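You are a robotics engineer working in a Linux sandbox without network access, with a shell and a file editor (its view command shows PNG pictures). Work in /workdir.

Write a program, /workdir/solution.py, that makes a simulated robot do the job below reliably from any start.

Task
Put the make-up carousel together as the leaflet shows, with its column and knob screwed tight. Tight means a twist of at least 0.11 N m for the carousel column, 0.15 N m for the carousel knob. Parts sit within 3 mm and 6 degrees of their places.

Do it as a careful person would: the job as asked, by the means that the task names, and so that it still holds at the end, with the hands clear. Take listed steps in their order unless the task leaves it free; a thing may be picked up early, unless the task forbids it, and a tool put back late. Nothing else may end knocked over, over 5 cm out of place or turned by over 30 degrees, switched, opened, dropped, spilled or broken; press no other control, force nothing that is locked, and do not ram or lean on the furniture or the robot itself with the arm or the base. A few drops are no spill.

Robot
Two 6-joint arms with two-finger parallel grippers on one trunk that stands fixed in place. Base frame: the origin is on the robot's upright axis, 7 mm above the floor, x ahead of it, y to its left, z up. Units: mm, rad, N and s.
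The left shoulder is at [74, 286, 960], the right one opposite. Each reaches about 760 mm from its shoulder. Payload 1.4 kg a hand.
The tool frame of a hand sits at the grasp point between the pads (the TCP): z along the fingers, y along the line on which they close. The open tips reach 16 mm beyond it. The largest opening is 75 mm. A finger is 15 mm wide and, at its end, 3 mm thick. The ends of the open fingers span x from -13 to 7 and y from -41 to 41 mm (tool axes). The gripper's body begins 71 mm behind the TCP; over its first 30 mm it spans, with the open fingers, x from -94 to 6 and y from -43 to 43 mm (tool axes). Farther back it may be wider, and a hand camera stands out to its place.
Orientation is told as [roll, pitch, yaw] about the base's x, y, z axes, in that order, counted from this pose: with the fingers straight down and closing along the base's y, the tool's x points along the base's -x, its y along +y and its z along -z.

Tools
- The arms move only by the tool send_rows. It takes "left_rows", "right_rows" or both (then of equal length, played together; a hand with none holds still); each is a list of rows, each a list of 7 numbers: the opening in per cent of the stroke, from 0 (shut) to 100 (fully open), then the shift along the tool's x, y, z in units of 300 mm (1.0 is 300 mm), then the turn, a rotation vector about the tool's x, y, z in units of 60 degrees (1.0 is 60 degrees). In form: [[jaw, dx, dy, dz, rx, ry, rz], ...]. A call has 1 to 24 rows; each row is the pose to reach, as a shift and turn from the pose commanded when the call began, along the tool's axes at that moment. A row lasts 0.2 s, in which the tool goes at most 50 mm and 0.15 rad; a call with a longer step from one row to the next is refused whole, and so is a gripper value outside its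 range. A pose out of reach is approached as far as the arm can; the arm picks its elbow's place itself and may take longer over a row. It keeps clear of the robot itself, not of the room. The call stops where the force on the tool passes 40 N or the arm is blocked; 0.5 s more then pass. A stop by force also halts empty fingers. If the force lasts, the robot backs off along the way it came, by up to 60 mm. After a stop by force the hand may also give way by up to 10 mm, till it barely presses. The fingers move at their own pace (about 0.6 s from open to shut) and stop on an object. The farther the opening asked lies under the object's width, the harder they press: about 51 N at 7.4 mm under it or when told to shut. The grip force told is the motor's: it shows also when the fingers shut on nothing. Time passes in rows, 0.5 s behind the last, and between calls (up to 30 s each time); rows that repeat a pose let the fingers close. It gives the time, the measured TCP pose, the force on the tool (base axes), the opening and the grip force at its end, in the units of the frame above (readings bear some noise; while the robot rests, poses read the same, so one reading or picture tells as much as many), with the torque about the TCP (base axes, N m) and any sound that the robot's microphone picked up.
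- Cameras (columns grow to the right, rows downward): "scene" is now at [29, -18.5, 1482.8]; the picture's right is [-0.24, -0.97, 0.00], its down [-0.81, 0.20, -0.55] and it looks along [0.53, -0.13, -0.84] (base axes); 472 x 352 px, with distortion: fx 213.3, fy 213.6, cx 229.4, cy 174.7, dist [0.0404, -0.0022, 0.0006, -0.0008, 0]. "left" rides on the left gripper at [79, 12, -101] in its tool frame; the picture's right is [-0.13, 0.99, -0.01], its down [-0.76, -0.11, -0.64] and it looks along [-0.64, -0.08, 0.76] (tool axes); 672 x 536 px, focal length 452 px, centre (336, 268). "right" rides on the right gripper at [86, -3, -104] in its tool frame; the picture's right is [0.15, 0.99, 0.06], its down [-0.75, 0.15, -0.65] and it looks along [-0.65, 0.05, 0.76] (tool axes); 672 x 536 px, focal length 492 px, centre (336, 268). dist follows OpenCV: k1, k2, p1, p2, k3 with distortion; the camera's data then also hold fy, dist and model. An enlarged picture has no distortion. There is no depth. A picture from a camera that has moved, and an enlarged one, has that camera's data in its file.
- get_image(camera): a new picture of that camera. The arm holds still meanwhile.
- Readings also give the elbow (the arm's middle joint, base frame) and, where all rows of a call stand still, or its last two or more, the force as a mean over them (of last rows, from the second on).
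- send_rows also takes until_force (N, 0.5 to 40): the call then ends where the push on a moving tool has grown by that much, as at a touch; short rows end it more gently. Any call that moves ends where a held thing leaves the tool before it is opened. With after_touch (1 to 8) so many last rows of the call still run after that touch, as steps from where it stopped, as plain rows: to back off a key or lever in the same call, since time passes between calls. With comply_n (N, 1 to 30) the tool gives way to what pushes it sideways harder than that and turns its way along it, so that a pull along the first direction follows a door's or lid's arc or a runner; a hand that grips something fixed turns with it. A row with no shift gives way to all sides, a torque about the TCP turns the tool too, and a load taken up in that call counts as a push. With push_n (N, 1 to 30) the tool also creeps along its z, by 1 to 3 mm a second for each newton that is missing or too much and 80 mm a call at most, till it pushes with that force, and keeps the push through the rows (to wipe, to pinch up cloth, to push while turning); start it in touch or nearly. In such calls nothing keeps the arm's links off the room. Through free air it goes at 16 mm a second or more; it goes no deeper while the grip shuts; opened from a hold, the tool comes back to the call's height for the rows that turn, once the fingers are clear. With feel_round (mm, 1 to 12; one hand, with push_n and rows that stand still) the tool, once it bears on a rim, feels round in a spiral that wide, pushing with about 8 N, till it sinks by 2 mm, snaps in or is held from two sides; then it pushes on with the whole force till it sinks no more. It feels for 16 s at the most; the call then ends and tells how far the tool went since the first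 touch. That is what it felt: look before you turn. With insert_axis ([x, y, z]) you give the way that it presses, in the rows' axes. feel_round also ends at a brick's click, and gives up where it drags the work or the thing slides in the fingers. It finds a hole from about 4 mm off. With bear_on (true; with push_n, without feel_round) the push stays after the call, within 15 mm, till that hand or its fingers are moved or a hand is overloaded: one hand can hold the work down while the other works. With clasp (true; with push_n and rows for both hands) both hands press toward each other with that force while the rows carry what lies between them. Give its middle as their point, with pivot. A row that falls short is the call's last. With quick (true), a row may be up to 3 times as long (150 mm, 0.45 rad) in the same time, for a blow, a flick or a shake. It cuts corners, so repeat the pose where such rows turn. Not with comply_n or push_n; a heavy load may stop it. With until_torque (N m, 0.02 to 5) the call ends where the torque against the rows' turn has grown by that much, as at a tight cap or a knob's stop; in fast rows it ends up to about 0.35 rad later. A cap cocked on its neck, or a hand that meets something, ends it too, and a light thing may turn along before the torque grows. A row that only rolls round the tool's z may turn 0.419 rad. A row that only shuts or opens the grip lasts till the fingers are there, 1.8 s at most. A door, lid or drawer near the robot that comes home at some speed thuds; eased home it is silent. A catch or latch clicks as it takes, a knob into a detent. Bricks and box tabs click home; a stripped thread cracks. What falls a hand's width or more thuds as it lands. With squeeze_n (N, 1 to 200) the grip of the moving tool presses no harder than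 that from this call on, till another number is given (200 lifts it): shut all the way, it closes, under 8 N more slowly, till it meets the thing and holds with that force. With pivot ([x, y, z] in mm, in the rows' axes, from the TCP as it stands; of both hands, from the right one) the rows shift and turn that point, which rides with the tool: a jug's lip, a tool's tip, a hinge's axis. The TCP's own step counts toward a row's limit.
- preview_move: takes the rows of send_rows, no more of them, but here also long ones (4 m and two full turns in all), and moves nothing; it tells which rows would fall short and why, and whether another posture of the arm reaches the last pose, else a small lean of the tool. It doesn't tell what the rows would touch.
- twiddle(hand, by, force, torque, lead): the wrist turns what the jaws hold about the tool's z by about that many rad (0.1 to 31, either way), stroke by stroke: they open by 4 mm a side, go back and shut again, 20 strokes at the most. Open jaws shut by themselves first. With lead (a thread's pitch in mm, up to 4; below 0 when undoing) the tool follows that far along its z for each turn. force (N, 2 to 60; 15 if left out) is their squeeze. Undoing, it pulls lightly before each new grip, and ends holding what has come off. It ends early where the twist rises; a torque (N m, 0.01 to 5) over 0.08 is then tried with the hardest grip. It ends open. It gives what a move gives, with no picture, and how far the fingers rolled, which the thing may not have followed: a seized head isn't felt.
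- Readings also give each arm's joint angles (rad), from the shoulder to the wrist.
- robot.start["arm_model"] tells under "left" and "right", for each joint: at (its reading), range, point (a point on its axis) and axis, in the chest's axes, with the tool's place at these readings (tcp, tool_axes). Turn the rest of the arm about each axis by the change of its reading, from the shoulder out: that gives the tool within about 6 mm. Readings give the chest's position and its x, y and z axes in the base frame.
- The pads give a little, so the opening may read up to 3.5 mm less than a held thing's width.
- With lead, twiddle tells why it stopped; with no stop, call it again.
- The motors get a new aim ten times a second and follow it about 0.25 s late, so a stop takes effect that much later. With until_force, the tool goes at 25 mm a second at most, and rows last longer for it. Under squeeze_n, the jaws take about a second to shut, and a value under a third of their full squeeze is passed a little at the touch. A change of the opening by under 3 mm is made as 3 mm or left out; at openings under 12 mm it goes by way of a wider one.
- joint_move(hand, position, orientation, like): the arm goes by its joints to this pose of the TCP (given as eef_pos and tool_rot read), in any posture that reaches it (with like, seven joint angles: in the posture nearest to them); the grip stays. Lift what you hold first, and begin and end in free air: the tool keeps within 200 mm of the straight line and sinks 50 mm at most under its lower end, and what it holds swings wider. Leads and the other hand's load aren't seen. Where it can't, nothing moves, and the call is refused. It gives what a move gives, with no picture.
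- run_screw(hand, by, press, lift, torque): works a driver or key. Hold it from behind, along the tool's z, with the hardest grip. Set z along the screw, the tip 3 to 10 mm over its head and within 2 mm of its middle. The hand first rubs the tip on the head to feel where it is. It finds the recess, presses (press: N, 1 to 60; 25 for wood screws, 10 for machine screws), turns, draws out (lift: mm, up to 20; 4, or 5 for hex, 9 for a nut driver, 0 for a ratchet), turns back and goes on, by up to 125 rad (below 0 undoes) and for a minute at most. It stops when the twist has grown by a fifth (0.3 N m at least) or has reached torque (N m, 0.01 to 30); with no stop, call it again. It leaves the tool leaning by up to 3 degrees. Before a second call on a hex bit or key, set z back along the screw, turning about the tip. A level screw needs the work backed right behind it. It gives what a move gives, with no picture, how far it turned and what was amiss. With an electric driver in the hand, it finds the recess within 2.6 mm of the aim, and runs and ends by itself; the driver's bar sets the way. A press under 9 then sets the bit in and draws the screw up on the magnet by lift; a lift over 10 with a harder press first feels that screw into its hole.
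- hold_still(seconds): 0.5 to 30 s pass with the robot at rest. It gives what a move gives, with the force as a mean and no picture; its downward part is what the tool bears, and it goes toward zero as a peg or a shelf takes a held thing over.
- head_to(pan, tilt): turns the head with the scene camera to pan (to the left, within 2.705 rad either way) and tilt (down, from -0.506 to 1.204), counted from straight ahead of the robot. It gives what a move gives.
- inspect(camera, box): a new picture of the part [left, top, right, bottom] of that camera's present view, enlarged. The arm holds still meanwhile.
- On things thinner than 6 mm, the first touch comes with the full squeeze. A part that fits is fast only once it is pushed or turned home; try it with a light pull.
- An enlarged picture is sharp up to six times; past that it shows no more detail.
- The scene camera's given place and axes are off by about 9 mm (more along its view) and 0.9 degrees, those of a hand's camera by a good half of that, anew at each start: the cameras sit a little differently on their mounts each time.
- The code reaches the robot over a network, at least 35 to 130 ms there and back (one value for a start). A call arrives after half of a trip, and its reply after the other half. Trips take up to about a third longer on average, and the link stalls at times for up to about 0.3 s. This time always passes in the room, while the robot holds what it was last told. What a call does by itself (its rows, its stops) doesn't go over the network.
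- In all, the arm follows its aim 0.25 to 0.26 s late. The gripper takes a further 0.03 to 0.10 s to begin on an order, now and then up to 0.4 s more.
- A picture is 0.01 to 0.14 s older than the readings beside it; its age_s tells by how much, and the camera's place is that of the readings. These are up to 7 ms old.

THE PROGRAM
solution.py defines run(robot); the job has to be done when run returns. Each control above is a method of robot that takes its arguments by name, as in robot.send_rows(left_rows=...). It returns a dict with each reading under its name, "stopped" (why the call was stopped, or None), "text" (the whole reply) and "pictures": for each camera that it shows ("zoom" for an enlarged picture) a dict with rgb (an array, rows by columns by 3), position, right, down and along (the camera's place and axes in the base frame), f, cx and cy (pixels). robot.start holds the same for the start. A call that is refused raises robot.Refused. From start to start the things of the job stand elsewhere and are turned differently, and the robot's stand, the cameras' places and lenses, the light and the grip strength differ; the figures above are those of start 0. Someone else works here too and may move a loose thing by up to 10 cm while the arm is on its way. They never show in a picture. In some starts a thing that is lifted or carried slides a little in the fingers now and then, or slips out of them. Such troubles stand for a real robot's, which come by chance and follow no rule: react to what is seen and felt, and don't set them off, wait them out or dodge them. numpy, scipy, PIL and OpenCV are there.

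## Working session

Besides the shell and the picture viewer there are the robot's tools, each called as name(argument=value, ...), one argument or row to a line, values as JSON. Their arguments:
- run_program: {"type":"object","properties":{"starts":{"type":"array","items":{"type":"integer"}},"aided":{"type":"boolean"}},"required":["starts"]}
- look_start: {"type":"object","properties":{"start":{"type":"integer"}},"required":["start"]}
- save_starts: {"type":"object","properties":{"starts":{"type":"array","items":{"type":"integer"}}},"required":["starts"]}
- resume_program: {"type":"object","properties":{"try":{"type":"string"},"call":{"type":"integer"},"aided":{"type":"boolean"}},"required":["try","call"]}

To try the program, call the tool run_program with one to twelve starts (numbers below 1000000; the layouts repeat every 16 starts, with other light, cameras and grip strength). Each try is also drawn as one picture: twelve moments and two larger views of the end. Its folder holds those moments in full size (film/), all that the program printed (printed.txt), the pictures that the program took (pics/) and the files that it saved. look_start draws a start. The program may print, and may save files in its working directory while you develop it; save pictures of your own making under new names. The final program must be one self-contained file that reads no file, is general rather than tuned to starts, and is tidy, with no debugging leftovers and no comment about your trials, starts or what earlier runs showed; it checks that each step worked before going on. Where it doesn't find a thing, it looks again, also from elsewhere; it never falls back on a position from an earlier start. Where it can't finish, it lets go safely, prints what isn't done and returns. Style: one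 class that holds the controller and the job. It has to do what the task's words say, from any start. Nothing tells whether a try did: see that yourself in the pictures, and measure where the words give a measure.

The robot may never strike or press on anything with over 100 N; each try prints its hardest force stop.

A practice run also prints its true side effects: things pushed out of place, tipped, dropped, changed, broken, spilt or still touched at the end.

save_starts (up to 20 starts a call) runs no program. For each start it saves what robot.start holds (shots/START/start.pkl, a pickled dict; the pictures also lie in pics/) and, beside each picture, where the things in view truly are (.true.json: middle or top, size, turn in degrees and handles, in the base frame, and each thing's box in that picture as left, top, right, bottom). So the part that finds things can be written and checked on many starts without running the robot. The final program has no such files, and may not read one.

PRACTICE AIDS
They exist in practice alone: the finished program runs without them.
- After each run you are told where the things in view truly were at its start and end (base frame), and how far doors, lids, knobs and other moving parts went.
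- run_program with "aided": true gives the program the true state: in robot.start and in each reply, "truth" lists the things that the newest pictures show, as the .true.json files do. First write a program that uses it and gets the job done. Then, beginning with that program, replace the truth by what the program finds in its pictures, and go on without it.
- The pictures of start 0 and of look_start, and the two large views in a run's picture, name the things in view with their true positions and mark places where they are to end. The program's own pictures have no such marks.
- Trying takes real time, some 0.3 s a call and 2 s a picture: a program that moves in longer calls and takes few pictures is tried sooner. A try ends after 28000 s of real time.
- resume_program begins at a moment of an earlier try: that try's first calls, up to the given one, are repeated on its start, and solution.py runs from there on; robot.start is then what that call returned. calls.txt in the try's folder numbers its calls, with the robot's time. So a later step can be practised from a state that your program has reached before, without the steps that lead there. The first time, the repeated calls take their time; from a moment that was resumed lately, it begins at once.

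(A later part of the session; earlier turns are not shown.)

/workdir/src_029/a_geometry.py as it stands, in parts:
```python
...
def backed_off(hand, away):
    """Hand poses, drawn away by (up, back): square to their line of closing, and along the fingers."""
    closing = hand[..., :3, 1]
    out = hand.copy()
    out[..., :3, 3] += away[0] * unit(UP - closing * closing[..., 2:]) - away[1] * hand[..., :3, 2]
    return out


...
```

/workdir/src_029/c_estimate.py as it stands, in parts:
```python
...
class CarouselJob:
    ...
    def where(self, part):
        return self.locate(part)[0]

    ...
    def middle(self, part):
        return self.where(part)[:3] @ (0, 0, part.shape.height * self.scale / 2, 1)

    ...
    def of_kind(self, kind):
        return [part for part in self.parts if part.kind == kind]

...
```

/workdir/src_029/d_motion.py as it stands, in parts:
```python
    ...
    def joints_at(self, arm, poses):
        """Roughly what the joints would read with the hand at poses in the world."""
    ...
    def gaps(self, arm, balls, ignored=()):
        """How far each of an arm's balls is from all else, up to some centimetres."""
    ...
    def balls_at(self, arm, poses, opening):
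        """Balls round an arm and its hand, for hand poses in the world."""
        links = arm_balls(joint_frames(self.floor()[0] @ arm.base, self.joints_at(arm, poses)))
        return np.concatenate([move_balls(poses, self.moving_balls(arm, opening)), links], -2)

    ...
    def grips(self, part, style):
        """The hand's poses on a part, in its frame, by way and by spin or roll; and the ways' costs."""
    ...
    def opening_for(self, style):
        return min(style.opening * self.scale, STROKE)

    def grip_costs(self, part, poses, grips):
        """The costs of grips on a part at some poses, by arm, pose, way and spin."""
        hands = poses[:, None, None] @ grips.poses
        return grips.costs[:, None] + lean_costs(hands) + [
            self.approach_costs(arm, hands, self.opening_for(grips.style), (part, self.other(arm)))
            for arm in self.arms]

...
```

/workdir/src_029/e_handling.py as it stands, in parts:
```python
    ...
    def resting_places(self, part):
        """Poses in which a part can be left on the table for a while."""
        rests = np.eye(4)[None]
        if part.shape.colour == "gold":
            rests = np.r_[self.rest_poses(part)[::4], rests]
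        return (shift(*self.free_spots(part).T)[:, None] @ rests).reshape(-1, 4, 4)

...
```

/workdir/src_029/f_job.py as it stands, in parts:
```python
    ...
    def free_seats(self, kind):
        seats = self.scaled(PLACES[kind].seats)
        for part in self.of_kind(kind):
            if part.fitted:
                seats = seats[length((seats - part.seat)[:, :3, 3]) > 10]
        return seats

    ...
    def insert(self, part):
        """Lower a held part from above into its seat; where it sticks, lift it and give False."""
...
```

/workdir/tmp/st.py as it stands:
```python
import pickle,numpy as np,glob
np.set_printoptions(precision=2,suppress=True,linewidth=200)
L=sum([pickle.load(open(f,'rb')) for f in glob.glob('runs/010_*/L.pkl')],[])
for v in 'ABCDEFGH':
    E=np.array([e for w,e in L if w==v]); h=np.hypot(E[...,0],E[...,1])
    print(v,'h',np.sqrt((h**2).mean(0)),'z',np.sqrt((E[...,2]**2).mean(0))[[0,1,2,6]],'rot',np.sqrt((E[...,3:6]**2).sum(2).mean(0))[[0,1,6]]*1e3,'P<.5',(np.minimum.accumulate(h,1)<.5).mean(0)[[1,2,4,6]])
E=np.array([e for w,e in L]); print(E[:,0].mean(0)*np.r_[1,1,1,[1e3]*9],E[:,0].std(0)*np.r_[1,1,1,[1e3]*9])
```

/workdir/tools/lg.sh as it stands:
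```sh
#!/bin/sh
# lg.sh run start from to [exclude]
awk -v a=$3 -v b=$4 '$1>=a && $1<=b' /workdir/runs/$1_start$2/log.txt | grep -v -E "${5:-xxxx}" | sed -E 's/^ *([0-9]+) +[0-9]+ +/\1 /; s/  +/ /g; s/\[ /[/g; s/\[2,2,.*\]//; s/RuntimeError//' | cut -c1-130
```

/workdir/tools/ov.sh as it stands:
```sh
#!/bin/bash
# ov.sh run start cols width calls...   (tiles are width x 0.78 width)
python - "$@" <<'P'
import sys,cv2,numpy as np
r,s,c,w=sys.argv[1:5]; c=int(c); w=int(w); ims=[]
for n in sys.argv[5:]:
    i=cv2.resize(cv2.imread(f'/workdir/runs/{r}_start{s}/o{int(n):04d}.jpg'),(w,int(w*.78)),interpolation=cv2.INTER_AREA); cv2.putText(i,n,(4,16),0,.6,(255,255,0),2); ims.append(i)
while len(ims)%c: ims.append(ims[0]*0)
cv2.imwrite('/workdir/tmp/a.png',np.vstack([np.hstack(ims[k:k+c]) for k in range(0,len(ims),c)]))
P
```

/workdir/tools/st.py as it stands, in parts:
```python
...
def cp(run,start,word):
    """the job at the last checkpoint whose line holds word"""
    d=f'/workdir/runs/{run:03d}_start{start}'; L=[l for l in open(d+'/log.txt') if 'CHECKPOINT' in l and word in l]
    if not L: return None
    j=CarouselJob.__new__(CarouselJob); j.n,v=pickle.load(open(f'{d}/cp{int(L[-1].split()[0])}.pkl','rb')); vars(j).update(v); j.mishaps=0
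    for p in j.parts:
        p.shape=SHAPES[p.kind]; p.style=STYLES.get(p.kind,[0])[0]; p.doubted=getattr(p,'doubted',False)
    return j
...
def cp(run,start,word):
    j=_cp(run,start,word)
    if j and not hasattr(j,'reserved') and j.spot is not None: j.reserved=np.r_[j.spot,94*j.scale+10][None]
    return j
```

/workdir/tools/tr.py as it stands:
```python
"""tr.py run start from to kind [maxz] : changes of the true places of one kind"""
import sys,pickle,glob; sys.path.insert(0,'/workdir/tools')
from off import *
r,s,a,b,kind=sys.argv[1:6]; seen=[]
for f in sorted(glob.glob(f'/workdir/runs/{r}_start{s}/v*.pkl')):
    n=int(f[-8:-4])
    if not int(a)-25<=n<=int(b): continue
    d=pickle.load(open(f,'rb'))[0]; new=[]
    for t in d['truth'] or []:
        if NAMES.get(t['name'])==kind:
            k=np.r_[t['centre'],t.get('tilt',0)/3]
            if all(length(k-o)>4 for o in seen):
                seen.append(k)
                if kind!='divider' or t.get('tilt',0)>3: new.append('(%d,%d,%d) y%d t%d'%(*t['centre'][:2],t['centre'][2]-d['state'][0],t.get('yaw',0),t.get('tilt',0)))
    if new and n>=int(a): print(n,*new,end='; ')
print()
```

```bash
cd /workdir && cat > tmp/q5.py <<'E'
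import sys; sys.path.insert(0,'tools')
from st import *
j=cp(29,41,"lay_on ('cup',) True"); p=[p for p in j.of_kind('cup') if not p.fitted][0]; print(j.middle(p))
g=j.grips(p,STYLES['cup'][0]); tilt=np.degrees(np.arctan2(g.poses[:,0,0,2],-g.poses[:,0,2,2])).round().astype(int)
goals=j.where(j.upper)@j.free_seats('cup')
for name,P in (('seat',goals),('here',np.array([j.where(q) for q in j.of_kind('cup') if not q.fitted])),('rest',j.resting_places(p))):
    c=j.grip_costs(p,P,g)
    for k in range(len(P)):
        print(name,P[k,:3,3].round(),*[('L','R')[a]+' '+' '.join('%d:%d'%(t,n) for t,n in zip(tilt,np.isfinite(c[a,k]).sum(1)) if n) for a in (0,1)],sep=' | ')
R=j.arms[1]
import collections
for k in range(2):
  why=collections.Counter()
  for w in np.flatnonzero((tilt>=-20)&(tilt<=40)):
    for h in goals[k]@g.poses[w]:
        for share,o in ((0,j.opening_for(g.style)),(.2,j.opening_for(g.style)),(1,STROKE)):
            q=backed_off(h,share*RISE*ABOVE); a=j.joints_at(R,q); room=np.minimum(a-JOINT_LOW,JOINT_HIGH-a)
            if room.min()<JOINT_SPARE: why[share,'J%d'%(room.argmin()+1)]+=1; break
            b=j.balls_at(R,q,o); gp=j.gaps(R,b,(p,j.arms[0]))
            if gp.min()<0: why[share,'ball r%d'%b[gp.argmin(),3]]+=1; break
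        else: why['ok']+=1
  print(dict(why))
E
python tmp/q5.py | cut -c1-220; tools/lg.sh 029 41 738 760 'PRINT|recover|survey|take|lay_on' | cut -c1-135 | tail -9
```

```text
[481.86 142.03  20.69]
seat | [ 430. -130.  154.] | L 40:3 50:6 60:6 70:2 80:1 90:1 | R -50:2 -40:2 -30:2 -20:3 -10:2 20:9 30:10 40:9 50:9 60:6 70:1
seat | [ 356. -167.  154.] | L 40:4 50:5 60:4 | R -70:1 -60:1 -50:3 -40:4 -30:3 -20:3 -10:5 0:5 10:11 20:11 30:11 40:10 50:4 60:2 70:2 80:1
here | [452. 134.  21.] | L 80:1 90:2 100:3 110:3 120:3 130:3 140:3 | R 120:1 130:2 140:2
here | [408. 271.   0.] | L -50:6 -40:8 -30:11 -20:17 -10:16 0:16 10:16 20:14 30:10 40:5 50:4 60:2 | R 50:3 60:4
rest | [400.  90.   0.] | L -50:3 -40:4 -30:4 -20:6 -10:16 0:16 10:16 20:14 30:14 40:9 50:5 60:1 | R -30:3 -20:3 -10:3 0:2 20:8 30:8 40:7 50:7 60:7
rest | [ 490. -280.    0.] | L  | R -40:3 -30:4 -20:4 -10:7 0:15 10:12 20:11 30:10 40:9 50:5
rest | [380.  60.   0.] | L -50:3 -40:4 -30:5 -20:6 -10:8 0:16 10:15 20:15 30:14 40:9 50:4 60:4 | R -30:2 -20:3 -10:4 0:9 10:11 20:10 30:9 40:7 50:7 60:5
{(0, 'J4'): 44, (1, 'J4'): 35, 'ok': 33, (0, 'J6'): 45, (0, 'ball r1'): 4, (0.2, 'J4'): 6, (0, 'ball r2'): 1}
{(0, 'J6'): 62, 'ok': 56, (1, 'J4'): 34, (0, 'J4'): 9, (0.2, 'J4'): 5, (0, 'ball r2'): 2}
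751 offset sits [-0.1 0.1 1.7 0.3 0.1 0.1]
751 pick knob view #2
752 reach_for left knob [-8.5 0. 33.8] 47.11
754 look l 0.8 low60 div49 kno52
756 settled 0 [-0. -1.3 1.4] 0.1d lag [2. 2. -4.] room 0.48
757 look l 0.5 kno52
759 settled 1 [3. -2.7 18.5] 0.6d lag [-3. 7. -41.] room 0.52
759 RAISE ("the fingers don't get to the knob")
759 withdraw left
```

```bash
cd /workdir && tools/ov.sh 029 41 3 420 754 757 769 2>&1 | tail -1; python tools/tr.py 029 41 0 1065 cup | cut -c1-400; python tools/tr.py 029 41 60 800 knob | cut -c1-400; tools/lg.sh 029 41 760 790 'PRINT|recover|survey|take|lay_on' | cut -c1-135 | head -12
```

```text
9 (366,206,29) y61 t0 (441,151,29) y-61 t0 (417,275,29) y-47 t0; 769 (438,157,26) y-60 t0; 1009 (437,156,92) y-60 t0; 1021 (493,145,16) y106 t90; 1041 (367,206,92) y64 t1; 1044 (376,-85,224) y30 t1; 1048 (370,-83,202) y31 t0; 1062 (370,-82,181) y31 t0; 
85 (378,-45,74) y-56 t90; 88 (370,32,77) y-56 t90; 96 (373,30,10) y-56 t90; 781 (374,30,74) y-56 t90; 784 (394,-123,228) y103 t1; 787 (392,-126,204) y102 t1; 
769 look H low69 div61 div54 div56 upp74 kno60 cup79(13.1,5d) cup82 cup79 hol57
769 pick knob view #2
769 reach_for left knob [-8.9 0. 32.3] 47.10
771 look l 0.1 low63 div49 kno55 cup55
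774 settled 1 [0.1 -1.3 0.1] 0.2d lag [2. 4. -4.] room 0.61
775 look l 0.6 kno54
776 settled 0 [-1. 0.4 -0.8] 0.3d lag [2. 3. -3.] room 0.69
777 jaw 26.6 22.2
778 lift [-1.7 1.1 -4.8]
779 lift [-0.9 0.2 -1. ]
780 lift [0.2 -1. 0.1]
781 look l 1.4 low64 div49 kno*55 cup54
```

View /workdir/tmp/a.png

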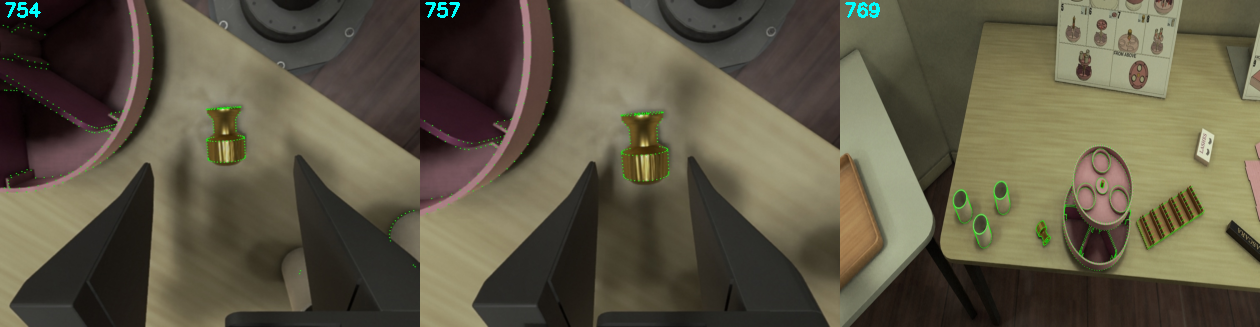

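```bash
cd /workdir && ls src tools tmp | head -80 && wc -l src/*.py && df -h . | tail -1
```

```text
src:
a_geometry.py
b_vision.py
c_estimate.py
d_motion.py
e_handling.py
f_job.py

tmp:
004_start0.pkl
004_start5.pkl
007_start1.ekf
007_start1.pkl
007_start1.txt
007_start10.ekf
007_start10.pkl
007_start10.txt
007_start11.ekf
007_start12.ekf
007_start12.pkl
007_start12.txt
007_start14.ekf
007_start14.pkl
007_start14.txt
007_start2.ekf
007_start2.pkl
007_start2.txt
007_start3.ekf
007_start3.pkl
007_start3.txt
007_start4.ekf
007_start4.pkl
007_start4.txt
007_start6.ekf
007_start6.pkl
007_start6.txt
007_start7.ekf
007_start8.ekf
007_start8.pkl
007_start8.txt
007_start9.ekf
007_start9.pkl
007_start9.txt
G.pkl
a.png
b.png
c.png
c1.py
d1.py
d2.py
d3.py
d4.py
d5.py
d6.py
e.py
e1.py
e10.py
e11.py
e12.py
e13.py
e14.py
e15.py
e2.py
e3.py
e4.py
e5.py
e6.py
e7.py
e8.py
e9.py
f1.py
f2.py
g1.py
g10.py
g2.py
g3.py
g4.py
g5.py
g6.pkl
g6.py
   546 src/a_geometry.py
   223 src/b_vision.py
   628 src/c_estimate.py
   239 src/d_motion.py
   440 src/e_handling.py
   405 src/f_job.py
  2481 total
/dev/vda        252G   19G   63G  24% /
```

```bash
cd /workdir && cat src/e_handling.py
```

```text
    # ------------------------------------------------------------ getting to know the scene

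    def loose(self):
        return [part for part in self.known() if not (part.arm or part.fitted or part is self.holder)]

    def survey(self):
        """Clear the view of the table, check the loose parts and search for lost ones."""
        for arm in self.arms:
            self.park(arm)
        view = self.overview = self.table_view()
        self.look(view)
        self.find_carousel(view)
        self.forget_missing(view)
        self.map_table(view)
        self.find_all(view)
        self.find_holder(view)
        self.map_table(view)

    def viewpoints(self, arm, point, distance=250):
        """The hand poses, in free air, from which its camera looks at a point."""
        yaw, tilt, roll = np.multiply(grid(range(0, 360, 15), range(-45, 20, 15), (-25, 0, 25)), DEG)
        poses = (shift(*point) @ turn("z", yaw) @ turn("x", roll) @ TOOL_DOWN @ turn("y", -tilt)
                 @ shift(*-arm.mount[:3] @ (0, 0, distance, 1)))
        return poses[np.isfinite(self.approach_costs(arm, poses, STROKE, away=-40 * ABOVE))]

    def calibrate(self, arm):
        """Learn an arm's errors from pictures of its fingers, and of the parts in many postures."""
        points = sorted((self.middle(part) for part in self.known() if part.kind != "divider"),
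                        key=lambda point: length(point[:2] - arm.base[:2, 3]))
        poses = np.vstack([self.viewpoints(arm, point, 280) for point in points[:5]])
        elbows = self.joints_at(arm, poses)[:, 2]
        poses = poses[elbows >= min(np.median(elbows), 0.9)]
        joints = self.joints_at(arm, poses) * (2, 1, 1, 1, 1.5, 0.7)
        novelty = 9 - length(joints - joints.mean(0))
        for opening in (STROKE * share for share in (0.15, 0.5, 1, 1, 1, 1)):
            chosen = novelty.argmax()
            novelty = np.minimum(novelty, length(joints - joints[chosen]))
            changed, arm.jaw = arm.jaw != opening, opening
            self.travel(arm, poses[chosen])
            view = self.hand_view(arm)
            if changed:
                self.observe_fingers(view)
            self.look(view)
        self.park(arm)

    def reach_to(self, points):
        """How far points lie from each arm's upright axis."""
        return np.array([length(points[..., :2] - arm.base[:2, 3]) for arm in self.arms])

    def nearest_arm(self, part):
        return self.arms[self.reach_to(self.middle(part)).argmin()]

    def room_beside(self, part, points):
        """How far spots on the table lie from a part."""
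        middle = self.middle(part)
        if self.where(part)[2, 2] > 0.7 and len(part.shape.tubes):
            return length(points[:, :2] - middle[:2]) - part.shape.radius * self.scale
        return self.distance(part, points * (1, 1, 0) + middle * UP)

    def choose_spot(self):
        """Choose where to build: on the table, near both arms, with few parts in the way."""
        x, y = grid(np.arange(370, 600, 8), np.arange(-240, 200, 8))
        spots = np.c_[x, y, 0 * x]
        radius = self.lower.shape.radius * self.scale
        reach = self.reach_to(spots)
        cost = (reach[1] + 0.6 * reach[0] + 2 * np.maximum(reach.max(0) - 560, 0)
                + 30 * np.maximum(radius - 12 - on_map(self.table_room, spots), 0)
                + 30 * np.maximum(radius + 15 - on_map(self.free_room, spots), 0))
        for part in self.known():
            if part is not self.foot:
                overlap = np.maximum(radius + 15 - self.room_beside(part, spots), 0)
                cost += 30 * overlap if part.kind in ("holder", "divider") else 25 * (overlap > 0)
        return spots[cost.argmin()]

    def room_for(self, part, spots, ignored=()):
        """How much bare table would be left round a part at each of the spots."""
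        room = np.min([on_map(self.table_room, spots), on_map(self.free_room, spots),
                       ball_gaps(np.c_[spots[:, :2], 0 * spots[:, :2]], self.reserved)]
                      + [self.room_beside(other, spots) for other in self.known()
                         if other not in (part, *ignored)], 0)
        return room - max(part.shape.radius, part.shape.height / 2) * self.scale

    def free_spots(self, part):
        """A few bare spots that a part fits on: handy for either arm, and for both."""
        x, y = grid(np.arange(320, 700, 10), np.arange(-500, 500, 10))
        spots = np.c_[x, y, 0 * x]
        room = self.room_for(part, spots)
        cost = 2 * np.maximum(50 - room, 0) + 100 * np.maximum(12 - room, 0)
        reach = abs(self.reach_to(spots) - 400)
        return spots[[(cost + way).argmin() for way in (*reach, reach.max(0))]]

    # ------------------------------------------------------------ handling

    def resting_places(self, part):
        """Poses in which a part can be left on the table for a while."""
        rests = np.eye(4)[None]
        if part.shape.colour == "gold":
            rests = np.r_[self.rest_poses(part)[::4], rests]
        return (shift(*self.free_spots(part).T)[:, None] @ rests).reshape(-1, 4, 4)

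    def grips_here(self, part):
        """The grips of the first style that gets at a part where it is, and their costs."""
        for rank, style in enumerate(STYLES[part.kind]):
            grips = self.grips(part, style)
            costs = self.grip_costs(part, self.where(part)[None], grips)[:, 0] + 8 * rank
            if np.isfinite(costs.min()):
                break
        return grips, costs

    def take(self, part, goals):
        """Get hold of a part so that it can be set at one of the goals.

        A part out of reach is dragged nearer. Where no grip serves both ends, the
        part is first set down on the table in a handier way; a divider, which
        wouldn't stand there, is passed to the other hand.
        """
        for _ in range(7):
            if not part.arm:
                self.fetch(part, goals)
            elif np.isfinite(self.placings(part, goals)[1].min()):
                return
            elif part.kind == "divider":
                self.hand_over(part, goals)
            else:
                self.set_down(part, self.resting_places(part))
        raise RuntimeError(f"no grip brings the {part.kind} to its place")

    def fetch(self, part, goals):
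        """Pick a part up for one of the goals, or else move it so that this can be done."""
        if part.doubted:
            self.examine(part)
        grips, here = self.grips_here(part)
        if np.isinf(here.min()):
            return self.tow(part)
        there = self.grip_costs(part, goals, grips).min((1, 3))
        if part.kind == "divider":
            return self.pick(part, grips, here + np.minimum(there, 9)[..., None])
        if (here.min(2) + there).min() < 6:
            return self.pick(part, grips, here + there[..., None])
        rests = self.resting_places(part)
        between = self.grip_costs(part, rests, grips).min(3)
        costs = sum((between + end[:, None]).min((0, 2)) for end in (here.min(2), there))
        if np.isinf(costs.min()):
            return self.tow(part)
        self.pick(part, grips, here + between[:, costs.argmin(), :, None])
        return self.set_down(part, rests[[costs.argmin()]])

    def views_of(self, part, arm):
        """Views of a part: from the head, then from a hand's camera on ever new sides."""
        yield self.head_view(self.middle(part))
        poses = self.viewpoints(arm, self.middle(part))
        eyes, novelty = (poses @ arm.mount)[:, :3, 3], np.inf
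        for _ in range(min(3, len(poses))):
            novelty = np.minimum(novelty, length(eyes - (self.hand(arm) @ arm.mount)[:3, 3]))
            arm.jaw = STROKE
            self.travel(arm, poses[(novelty + eyes[:, 2]).argmax()])
            yield self.hand_view(arm)
        self.park(arm)
        yield self.head_view(self.middle(part))

    def examine(self, part):
        """Look from several sides at a divider whose pose one view has left in doubt."""
        arm = self.nearest_arm(part)
        self.park(self.other(arm))
        seen = []
        for view in self.views_of(part, arm):
            self.look(view)
            seen.append(part.seen)
            if part.seen:
                self.observe_top(view, part)
        part.marked, part.doubted = True, False
        if seen.count(True) <= seen.count(False):
            self.lose(part)
            raise RuntimeError(f"the {part.kind} isn't as it seemed")

    def towing_hand(self, part, step, ignored):
        """The best arm, hand pose and opening for dragging or pushing a part by a step, if any."""
        middle, pose = self.middle(part), self.where(part)
        frame = pose @ turn("z", np.arctan2(step[1], step[0]) - heading(pose))
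        rear = ((middle - apply(pose, np.vstack(part.shape.pieces) * self.scale)) @ unit(step)).max()
        holds = [(apply(frame, self.scale * np.array([point]))[0], opening)
                 for *point, opening in TOWS.get(part.kind, ())]
        holds.append((np.r_[middle[:2], max(0.7 * middle[2], 9)] - (rear + 14) * unit(step), 0))
        yaw, tilt, roll = np.multiply(grid(range(-40, 41, 10), np.r_[0:30:10, 30:71:2],
                                           range(-105, 106, 15)), DEG)
        plans = []
        for arm, (point, opening) in itertools.product(self.arms, holds):
            x, y = middle[:2] - arm.base[:2, 3]
            hands = (shift(*point) @ turn("z", np.arctan2(y, x) + yaw) @ TOOL_DOWN @ turn("y", -tilt)
                     @ turn("z", roll) @ shift(z=-11.5))
            askew = (hands[:, :3, 1] @ pose[:3, 2]) ** 2 + hands[:, 2, 1] ** 2
            costs = self.approach_costs(arm, hands, opening, (self.other(arm), *ignored)) + askew
            good = np.isfinite(costs)
            for share in (0.3, 0.6, 1):
                costs[good] += 0.3 * self.pose_costs(arm, shift(*share * step) @ hands[good], opening,
                                                     (self.other(arm), part, *ignored))
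            plans.append((costs.min() + 3 * (point is holds[-1][0]), arm, hands[costs.argmin()], opening))
        best = min(plans, key=lambda plan: plan[0])
        return best[1:] if np.isfinite(best[0]) else None

    def plan_tow(self, part):
        """A step that brings a part nearer or into the open; its lane, and the hand that does it."""
        middle = self.middle(part)
        steps = (spins(24)[:, None] @ shift([45, 70, 95]))[..., :3, 3].reshape(-1, 3)
        handy = [other for other in self.movable(part) if self.reach_to(self.middle(other)).min() < 570]
        now, cleared = (sum(3 * np.maximum(10 - self.room_for(part, middle + share * steps, ignored), 0)
                            for share in (0.5, 1)) for ignored in ((), handy))
        costs = (np.maximum(self.reach_to(middle + steps).min(0), 450) + np.minimum(now, cleared + 55)
                 + 0.3 * np.maximum(60 - self.room_for(part, middle + steps, handy), 0))
        for k in np.argsort(costs)[:16]:
            lane = np.c_[middle + np.outer((0.5, 1), steps[k]), [part.shape.radius * self.scale + 15] * 2]
            lane = lane[:2 * (now[k] > cleared[k] + 55)]
            plan = self.towing_hand(part, steps[k], self.standing_in(lane, part))
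            if plan:
                return steps[k], lane, *plan
        raise RuntimeError(f"the {part.kind} is out of reach")

    def tow(self, part):
        step, lane, arm, hand, opening = self.plan_tow(part)
        grip = inverse(self.where(part)) @ hand
        self.clear_ground(lane, part)
        self.park(self.other(arm))
        self.reach_for(arm, part, grip, opening)
        self.nudge(arm, -8 * UP)
        self.set_jaw(arm, 0, 12)
        self.move(arm, shift(*step) @ self.hand(arm), 5)
        self.put(part, shift(*step) @ self.where(part), 2 * NUDGED)
        self.back_off(arm, opening)
        self.survey()
        if part.pose is None:
            raise RuntimeError(f"the {part.kind} was lost from sight")

    def pick(self, part, grips, costs):
        """Pick a part up with the cheapest arm and grip."""
        side, way, spin = np.unravel_index(costs.argmin(), costs.shape)
        arm, style, grip = self.arms[side], grips.style, grips.poses[way, spin]
        square = grips.poses[way, spin - spin % len(style.rolls)]
        self.park(self.other(arm))
        part.doubted = part.kind == "divider"
        self.reach_for(arm, part, grip, self.opening_for(style))
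        if spin % len(style.rolls):
            self.swing_up(arm, part, grip @ inverse(square))
        self.close_on(arm, part, square, style)
        hand = self.hand(arm)
        for height, pace in ((8, 3), (20, 4), (RISE, 12)):
            self.move(arm, shift(z=height) @ hand, pace)
        self.check_hold(part)
        if part.kind == "divider" and style is not OVER_TOP[0]:
            self.present(part)

    def swing_up(self, arm, part, change):
        """Raise a leaning divider about its far edge, till it is in line with the fingers round it."""
        before = self.middle(part)
        self.put(part, self.where(part) @ change, SLIPPED, arm=arm, frame=self.hand(arm))
        self.set_jaw(arm, 0, 2)
        self.nudge(arm, 2.4 * (before - self.middle(part)))

    def reach_for(self, arm, part, grip, opening, away=RISE * ABOVE):
        """Bring the open fingers round a part, watching it on the way."""
        planned = self.where(part)
        arm.jaw = STROKE
        self.travel(arm, backed_off(planned @ grip, away))
        for share in (0.45, 0):
            self.look(self.hand_view(arm))
            self.confirm(part)
            if length((self.where(part) - planned)[:3, 3]) > 15:
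                raise RuntimeError(f"the {part.kind} has moved")
            if share:
                self.set_jaw(arm, opening)
            pose = backed_off(self.where(part) @ grip, share * away)
            self.move(arm, pose, 10)
            self.settle(arm, pose, 0.8 if part.kind == "divider" else 1.5)
        if length((pose - self.hand(arm))[:3, 3]) > 8:
            raise RuntimeError(f"the fingers don't get to the {part.kind}")

    def close_on(self, arm, part, grip, style):
        """Shut the fingers on a part, which centres it between them."""
        if style is EDGE_TO_EDGE:
            self.nudge(arm, -7 * UP)
        # Shutting slowly spares the holder a jolt, which would topple the other dividers.
        if part.kind == "divider":
            self.set_jaw(arm, 0, 2)
        self.set_jaw(arm, 0, style.squeeze)
        width = style.width * self.scale
        if not 0.85 * width - 1.6 < arm.opening < 1.1 * width + 3:
            raise RuntimeError(f"the fingers missed the {part.kind}")
        hand, pose = self.hand(arm), self.where(part)
        closing, centre = (pose @ grip)[:3, [1, 3]].T
        across = hand[:3, 1] * (hand[:3, 1] @ (hand[:3, 3] - centre))
        self.put(part, shift(*across) @ swing(closing, hand[:3, 1], centre) @ pose,
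                 (0.7, 0.25, 0.7, 0.015, 0.03, 0.01), arm=arm, frame=hand, kept=(1, 0, 1, 0, 1, 0))
        part.style, part.doubted = style, False

    def still_held(self, part):
        return part.arm.opening > 0.5 * part.style.width - 0.6

    def check_hold(self, part, carrier=None):
        """See that a part still sits in the fingers, and how; and how it stands to its carrier."""
        if not self.still_held(part):
            raise RuntimeError(f"the {part.kind} slipped out of the fingers")
        self.loosen(part, 0.1 * SLIPPED, self.hand(part.arm))
        self.look(self.hand_view(part.arm))
        seen = carrier and carrier.seen
        self.look(self.head_view(self.middle(part)), [part, carrier] if carrier else [part])
        if carrier and carrier.seen is False and not seen:
            raise RuntimeError(f"the {carrier.kind} isn't where it should be")

    def poses_in_air(self, part, *points):
        """Poses of a part, turned every way, with its middle at one of the points."""
        turns = np.tile(np.eye(4), (1500, 1, 1))
        turns[:, :3, :3] = Rotation.from_quat(self.random.normal(size=(1500, 4))).as_matrix()
        return (shift(*np.transpose(points))[:, None] @ turns
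                @ shift(z=-part.shape.height / 2)).reshape(-1, 4, 4)

    def present(self, part):
        """Turn a held divider's face to the head camera, to see how it sits in the fingers."""
        arm, eye = part.arm, self.locate_camera(self.overview)[0][:3, 3]
        point = np.array([420, 230 * arm.side, 170])
        poses = self.poses_in_air(part, point)
        hands = poses @ inverse(part.pose)
        costs = (self.pose_costs(arm, hands, arm.opening)
                 + 0.5 * length(turn_vector(inverse(self.hand(arm)) @ hands)))
        balls = self.moving_balls(arm, arm.opening)
        for k in np.flatnonzero(np.isfinite(costs)):
            hidden = hidden_by_balls(move_balls(hands[k], balls), apply(poses[k], part.shape.inside), eye)
            costs[k] += 8 * hidden.mean() - 5 * min(abs(poses[k, :3, 1] @ unit(eye - point)), 0.7)
        self.travel(arm, hands[costs.argmin()])
        self.loosen(part, SLIPPED, self.hand(arm))
        view = self.head_view(point)
        if self.observe(view, part):
            self.observe_top(view, part)

    def plan_hand_over(self, part, goals):
        """Where to hold a divider out, and the grip and style in which the other hand takes it."""
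        giver, taker = part.arm, self.other(part.arm)
        holding = move_balls(inverse(part.pose), self.moving_balls(giver, self.opening_for(part.style)))

        def apart(grip, opening):
            return ball_gaps(move_balls(grip, self.moving_balls(taker, opening)), holding).min()

        options, plans = [], []
        for style in (*OVER_TOP[:2], OVER_SIDE):
            grips = self.grips(part, style)
            there = self.grip_costs(part, goals, grips)[int(taker.side < 0)].min((0, 2))
            for way, spin in np.ndindex(grips.poses.shape[:2]):
                grip = grips.poses[way, spin]
                gap = min(apart(grip, self.opening_for(style)),
                          apart(backed_off(grip, RISE * ALONG), STROKE) - ARMS_APART)
                # A grip that doesn't serve the goals should leave the top free for the next.
                if gap > 3:
                    options.append((min(there[way], 9 + grip[2, 3] / 20) + 10 / gap, grip, style))
        poses = self.poses_in_air(part, (400, 0, 230), (400, -90, 230), (400, 90, 230))
        giving = self.approach_costs(giver, poses @ inverse(part.pose), STROKE, (taker,), RISE * ALONG)
        poses, giving = poses[np.isfinite(giving)], giving[np.isfinite(giving)]
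        for cost, grip, style in sorted(options, key=lambda option: option[0])[:30]:
            costs = giving + self.approach_costs(taker, poses @ grip, STROKE, (giver, part), RISE * ALONG)
            if np.isfinite(costs.min()):
                plans.append((cost + costs.min(), poses[costs.argmin()], grip, style))
        if not plans:
            raise RuntimeError("the divider can't be passed to the other hand")
        return min(plans, key=lambda plan: plan[0])[1:]

    def hand_over(self, part, goals):
        giver, taker, opening = part.arm, self.other(part.arm), self.opening_for(part.style)
        pose, grip, style = self.plan_hand_over(part, goals)
        self.travel(giver, pose @ inverse(part.pose))
        self.reach_for(taker, part, grip, self.opening_for(style), RISE * ALONG)
        self.close_on(taker, part, grip, style)
        self.back_off(giver, opening, RISE * ALONG)
        self.park(giver)
        self.present(part)

    def placings(self, part, goals):
        """All poses that put a held part at one of the goals, and how awkward each is."""
        goals = (goals[:, None] @ part.style.spins).reshape(-1, 4, 4)
        hands = shift(z=3) @ goals @ inverse(part.pose)
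        return goals, lean_costs(hands) + self.approach_costs(
            part.arm, hands, self.opening_for(part.style), away=(RISE - 6) * ABOVE)

    def bring_over(self, part, goals, height):
        """Carry a held part to above the handiest of the goals; gives that goal."""
        goals, costs = self.placings(part, goals)
        if np.isinf(costs.min()):
            raise RuntimeError(f"the {part.kind} can't be put in place as it is held")
        self.travel(part.arm, shift(z=height) @ goals[costs.argmin()] @ inverse(part.pose))
        return goals[costs.argmin()]

    def steer(self, part, pose, tolerance=None, pace=10):
        """Move a held part to a pose; with a tolerance, till its origin is that near."""
        self.move(part.arm, pose @ inverse(part.pose), pace)
        if tolerance:
            self.settle(part.arm, pose @ inverse(part.pose), tolerance, pose[:3, 3])

    def back_off(self, arm, opening, away=(RISE - 5) * ABOVE):
        """Stop pushing, open the fingers so far and draw them away."""
        self.relax(arm)
        self.set_jaw(arm, opening)
        self.move(arm, backed_off(self.hand(arm), away), 10)

    def let_go(self, part, pose, spreads, parent=None):
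        """Take the hand from a part that is to stay at about this pose, and look at it."""
        arm = part.arm
        self.put(part, pose, spreads, parent)
        self.back_off(arm, self.opening_for(part.style))
        self.set_jaw(arm, STROKE)
        self.look(self.hand_view(arm))

    def set_down(self, part, goals):
        """Set a held part on the table, at one of the goals."""
        goal = self.bring_over(part, goals, RISE)
        self.check_hold(part)
        self.steer(part, shift(z=8) @ goal, 3)
        self.steer(part, shift(z=-8) @ goal, pace=3)
        pose = shift(*(self.where(part) - goal)[:2, 3]) @ goal
        self.let_go(part, pose, (2, 2, 0.1, 0.003, 0.003, 0.03))

    def set_aside(self, part):
        """Move a part to a bare spot, resting as it does now."""
        pose = shift(*-self.middle(part)[:2]) @ self.where(part)
        turns = spins(8 if pose[2, 2] < 0.7 or part.shape.fold > 1 else 1)
        goals = (shift(*self.free_spots(part).T)[:, None] @ turns @ pose).reshape(-1, 4, 4)
        self.take(part, goals)
        self.set_down(part, goals)

    def movable(self, but=None):
        """The parts that may be set aside when they are in the way."""
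        return [part for part in self.loose() if part.kind != "divider" and part is not but]

    def standing_in(self, balls, but=None):
        """The movable parts that stand in or under some balls."""
        return [part for part in self.movable(but)
                if len(balls) and (self.room_beside(part, balls[:, :3]) < balls[:, 3]).any()]

    def clear_ground(self, balls, but=None):
        """Set aside what stands in or under some balls."""
        for part in self.standing_in(balls, but):
            self.reserved = np.r_[self.reserved[:1], balls * (1, 1, 0, 1)]
            self.set_aside(part)
        self.reserved = self.reserved[:1]
```

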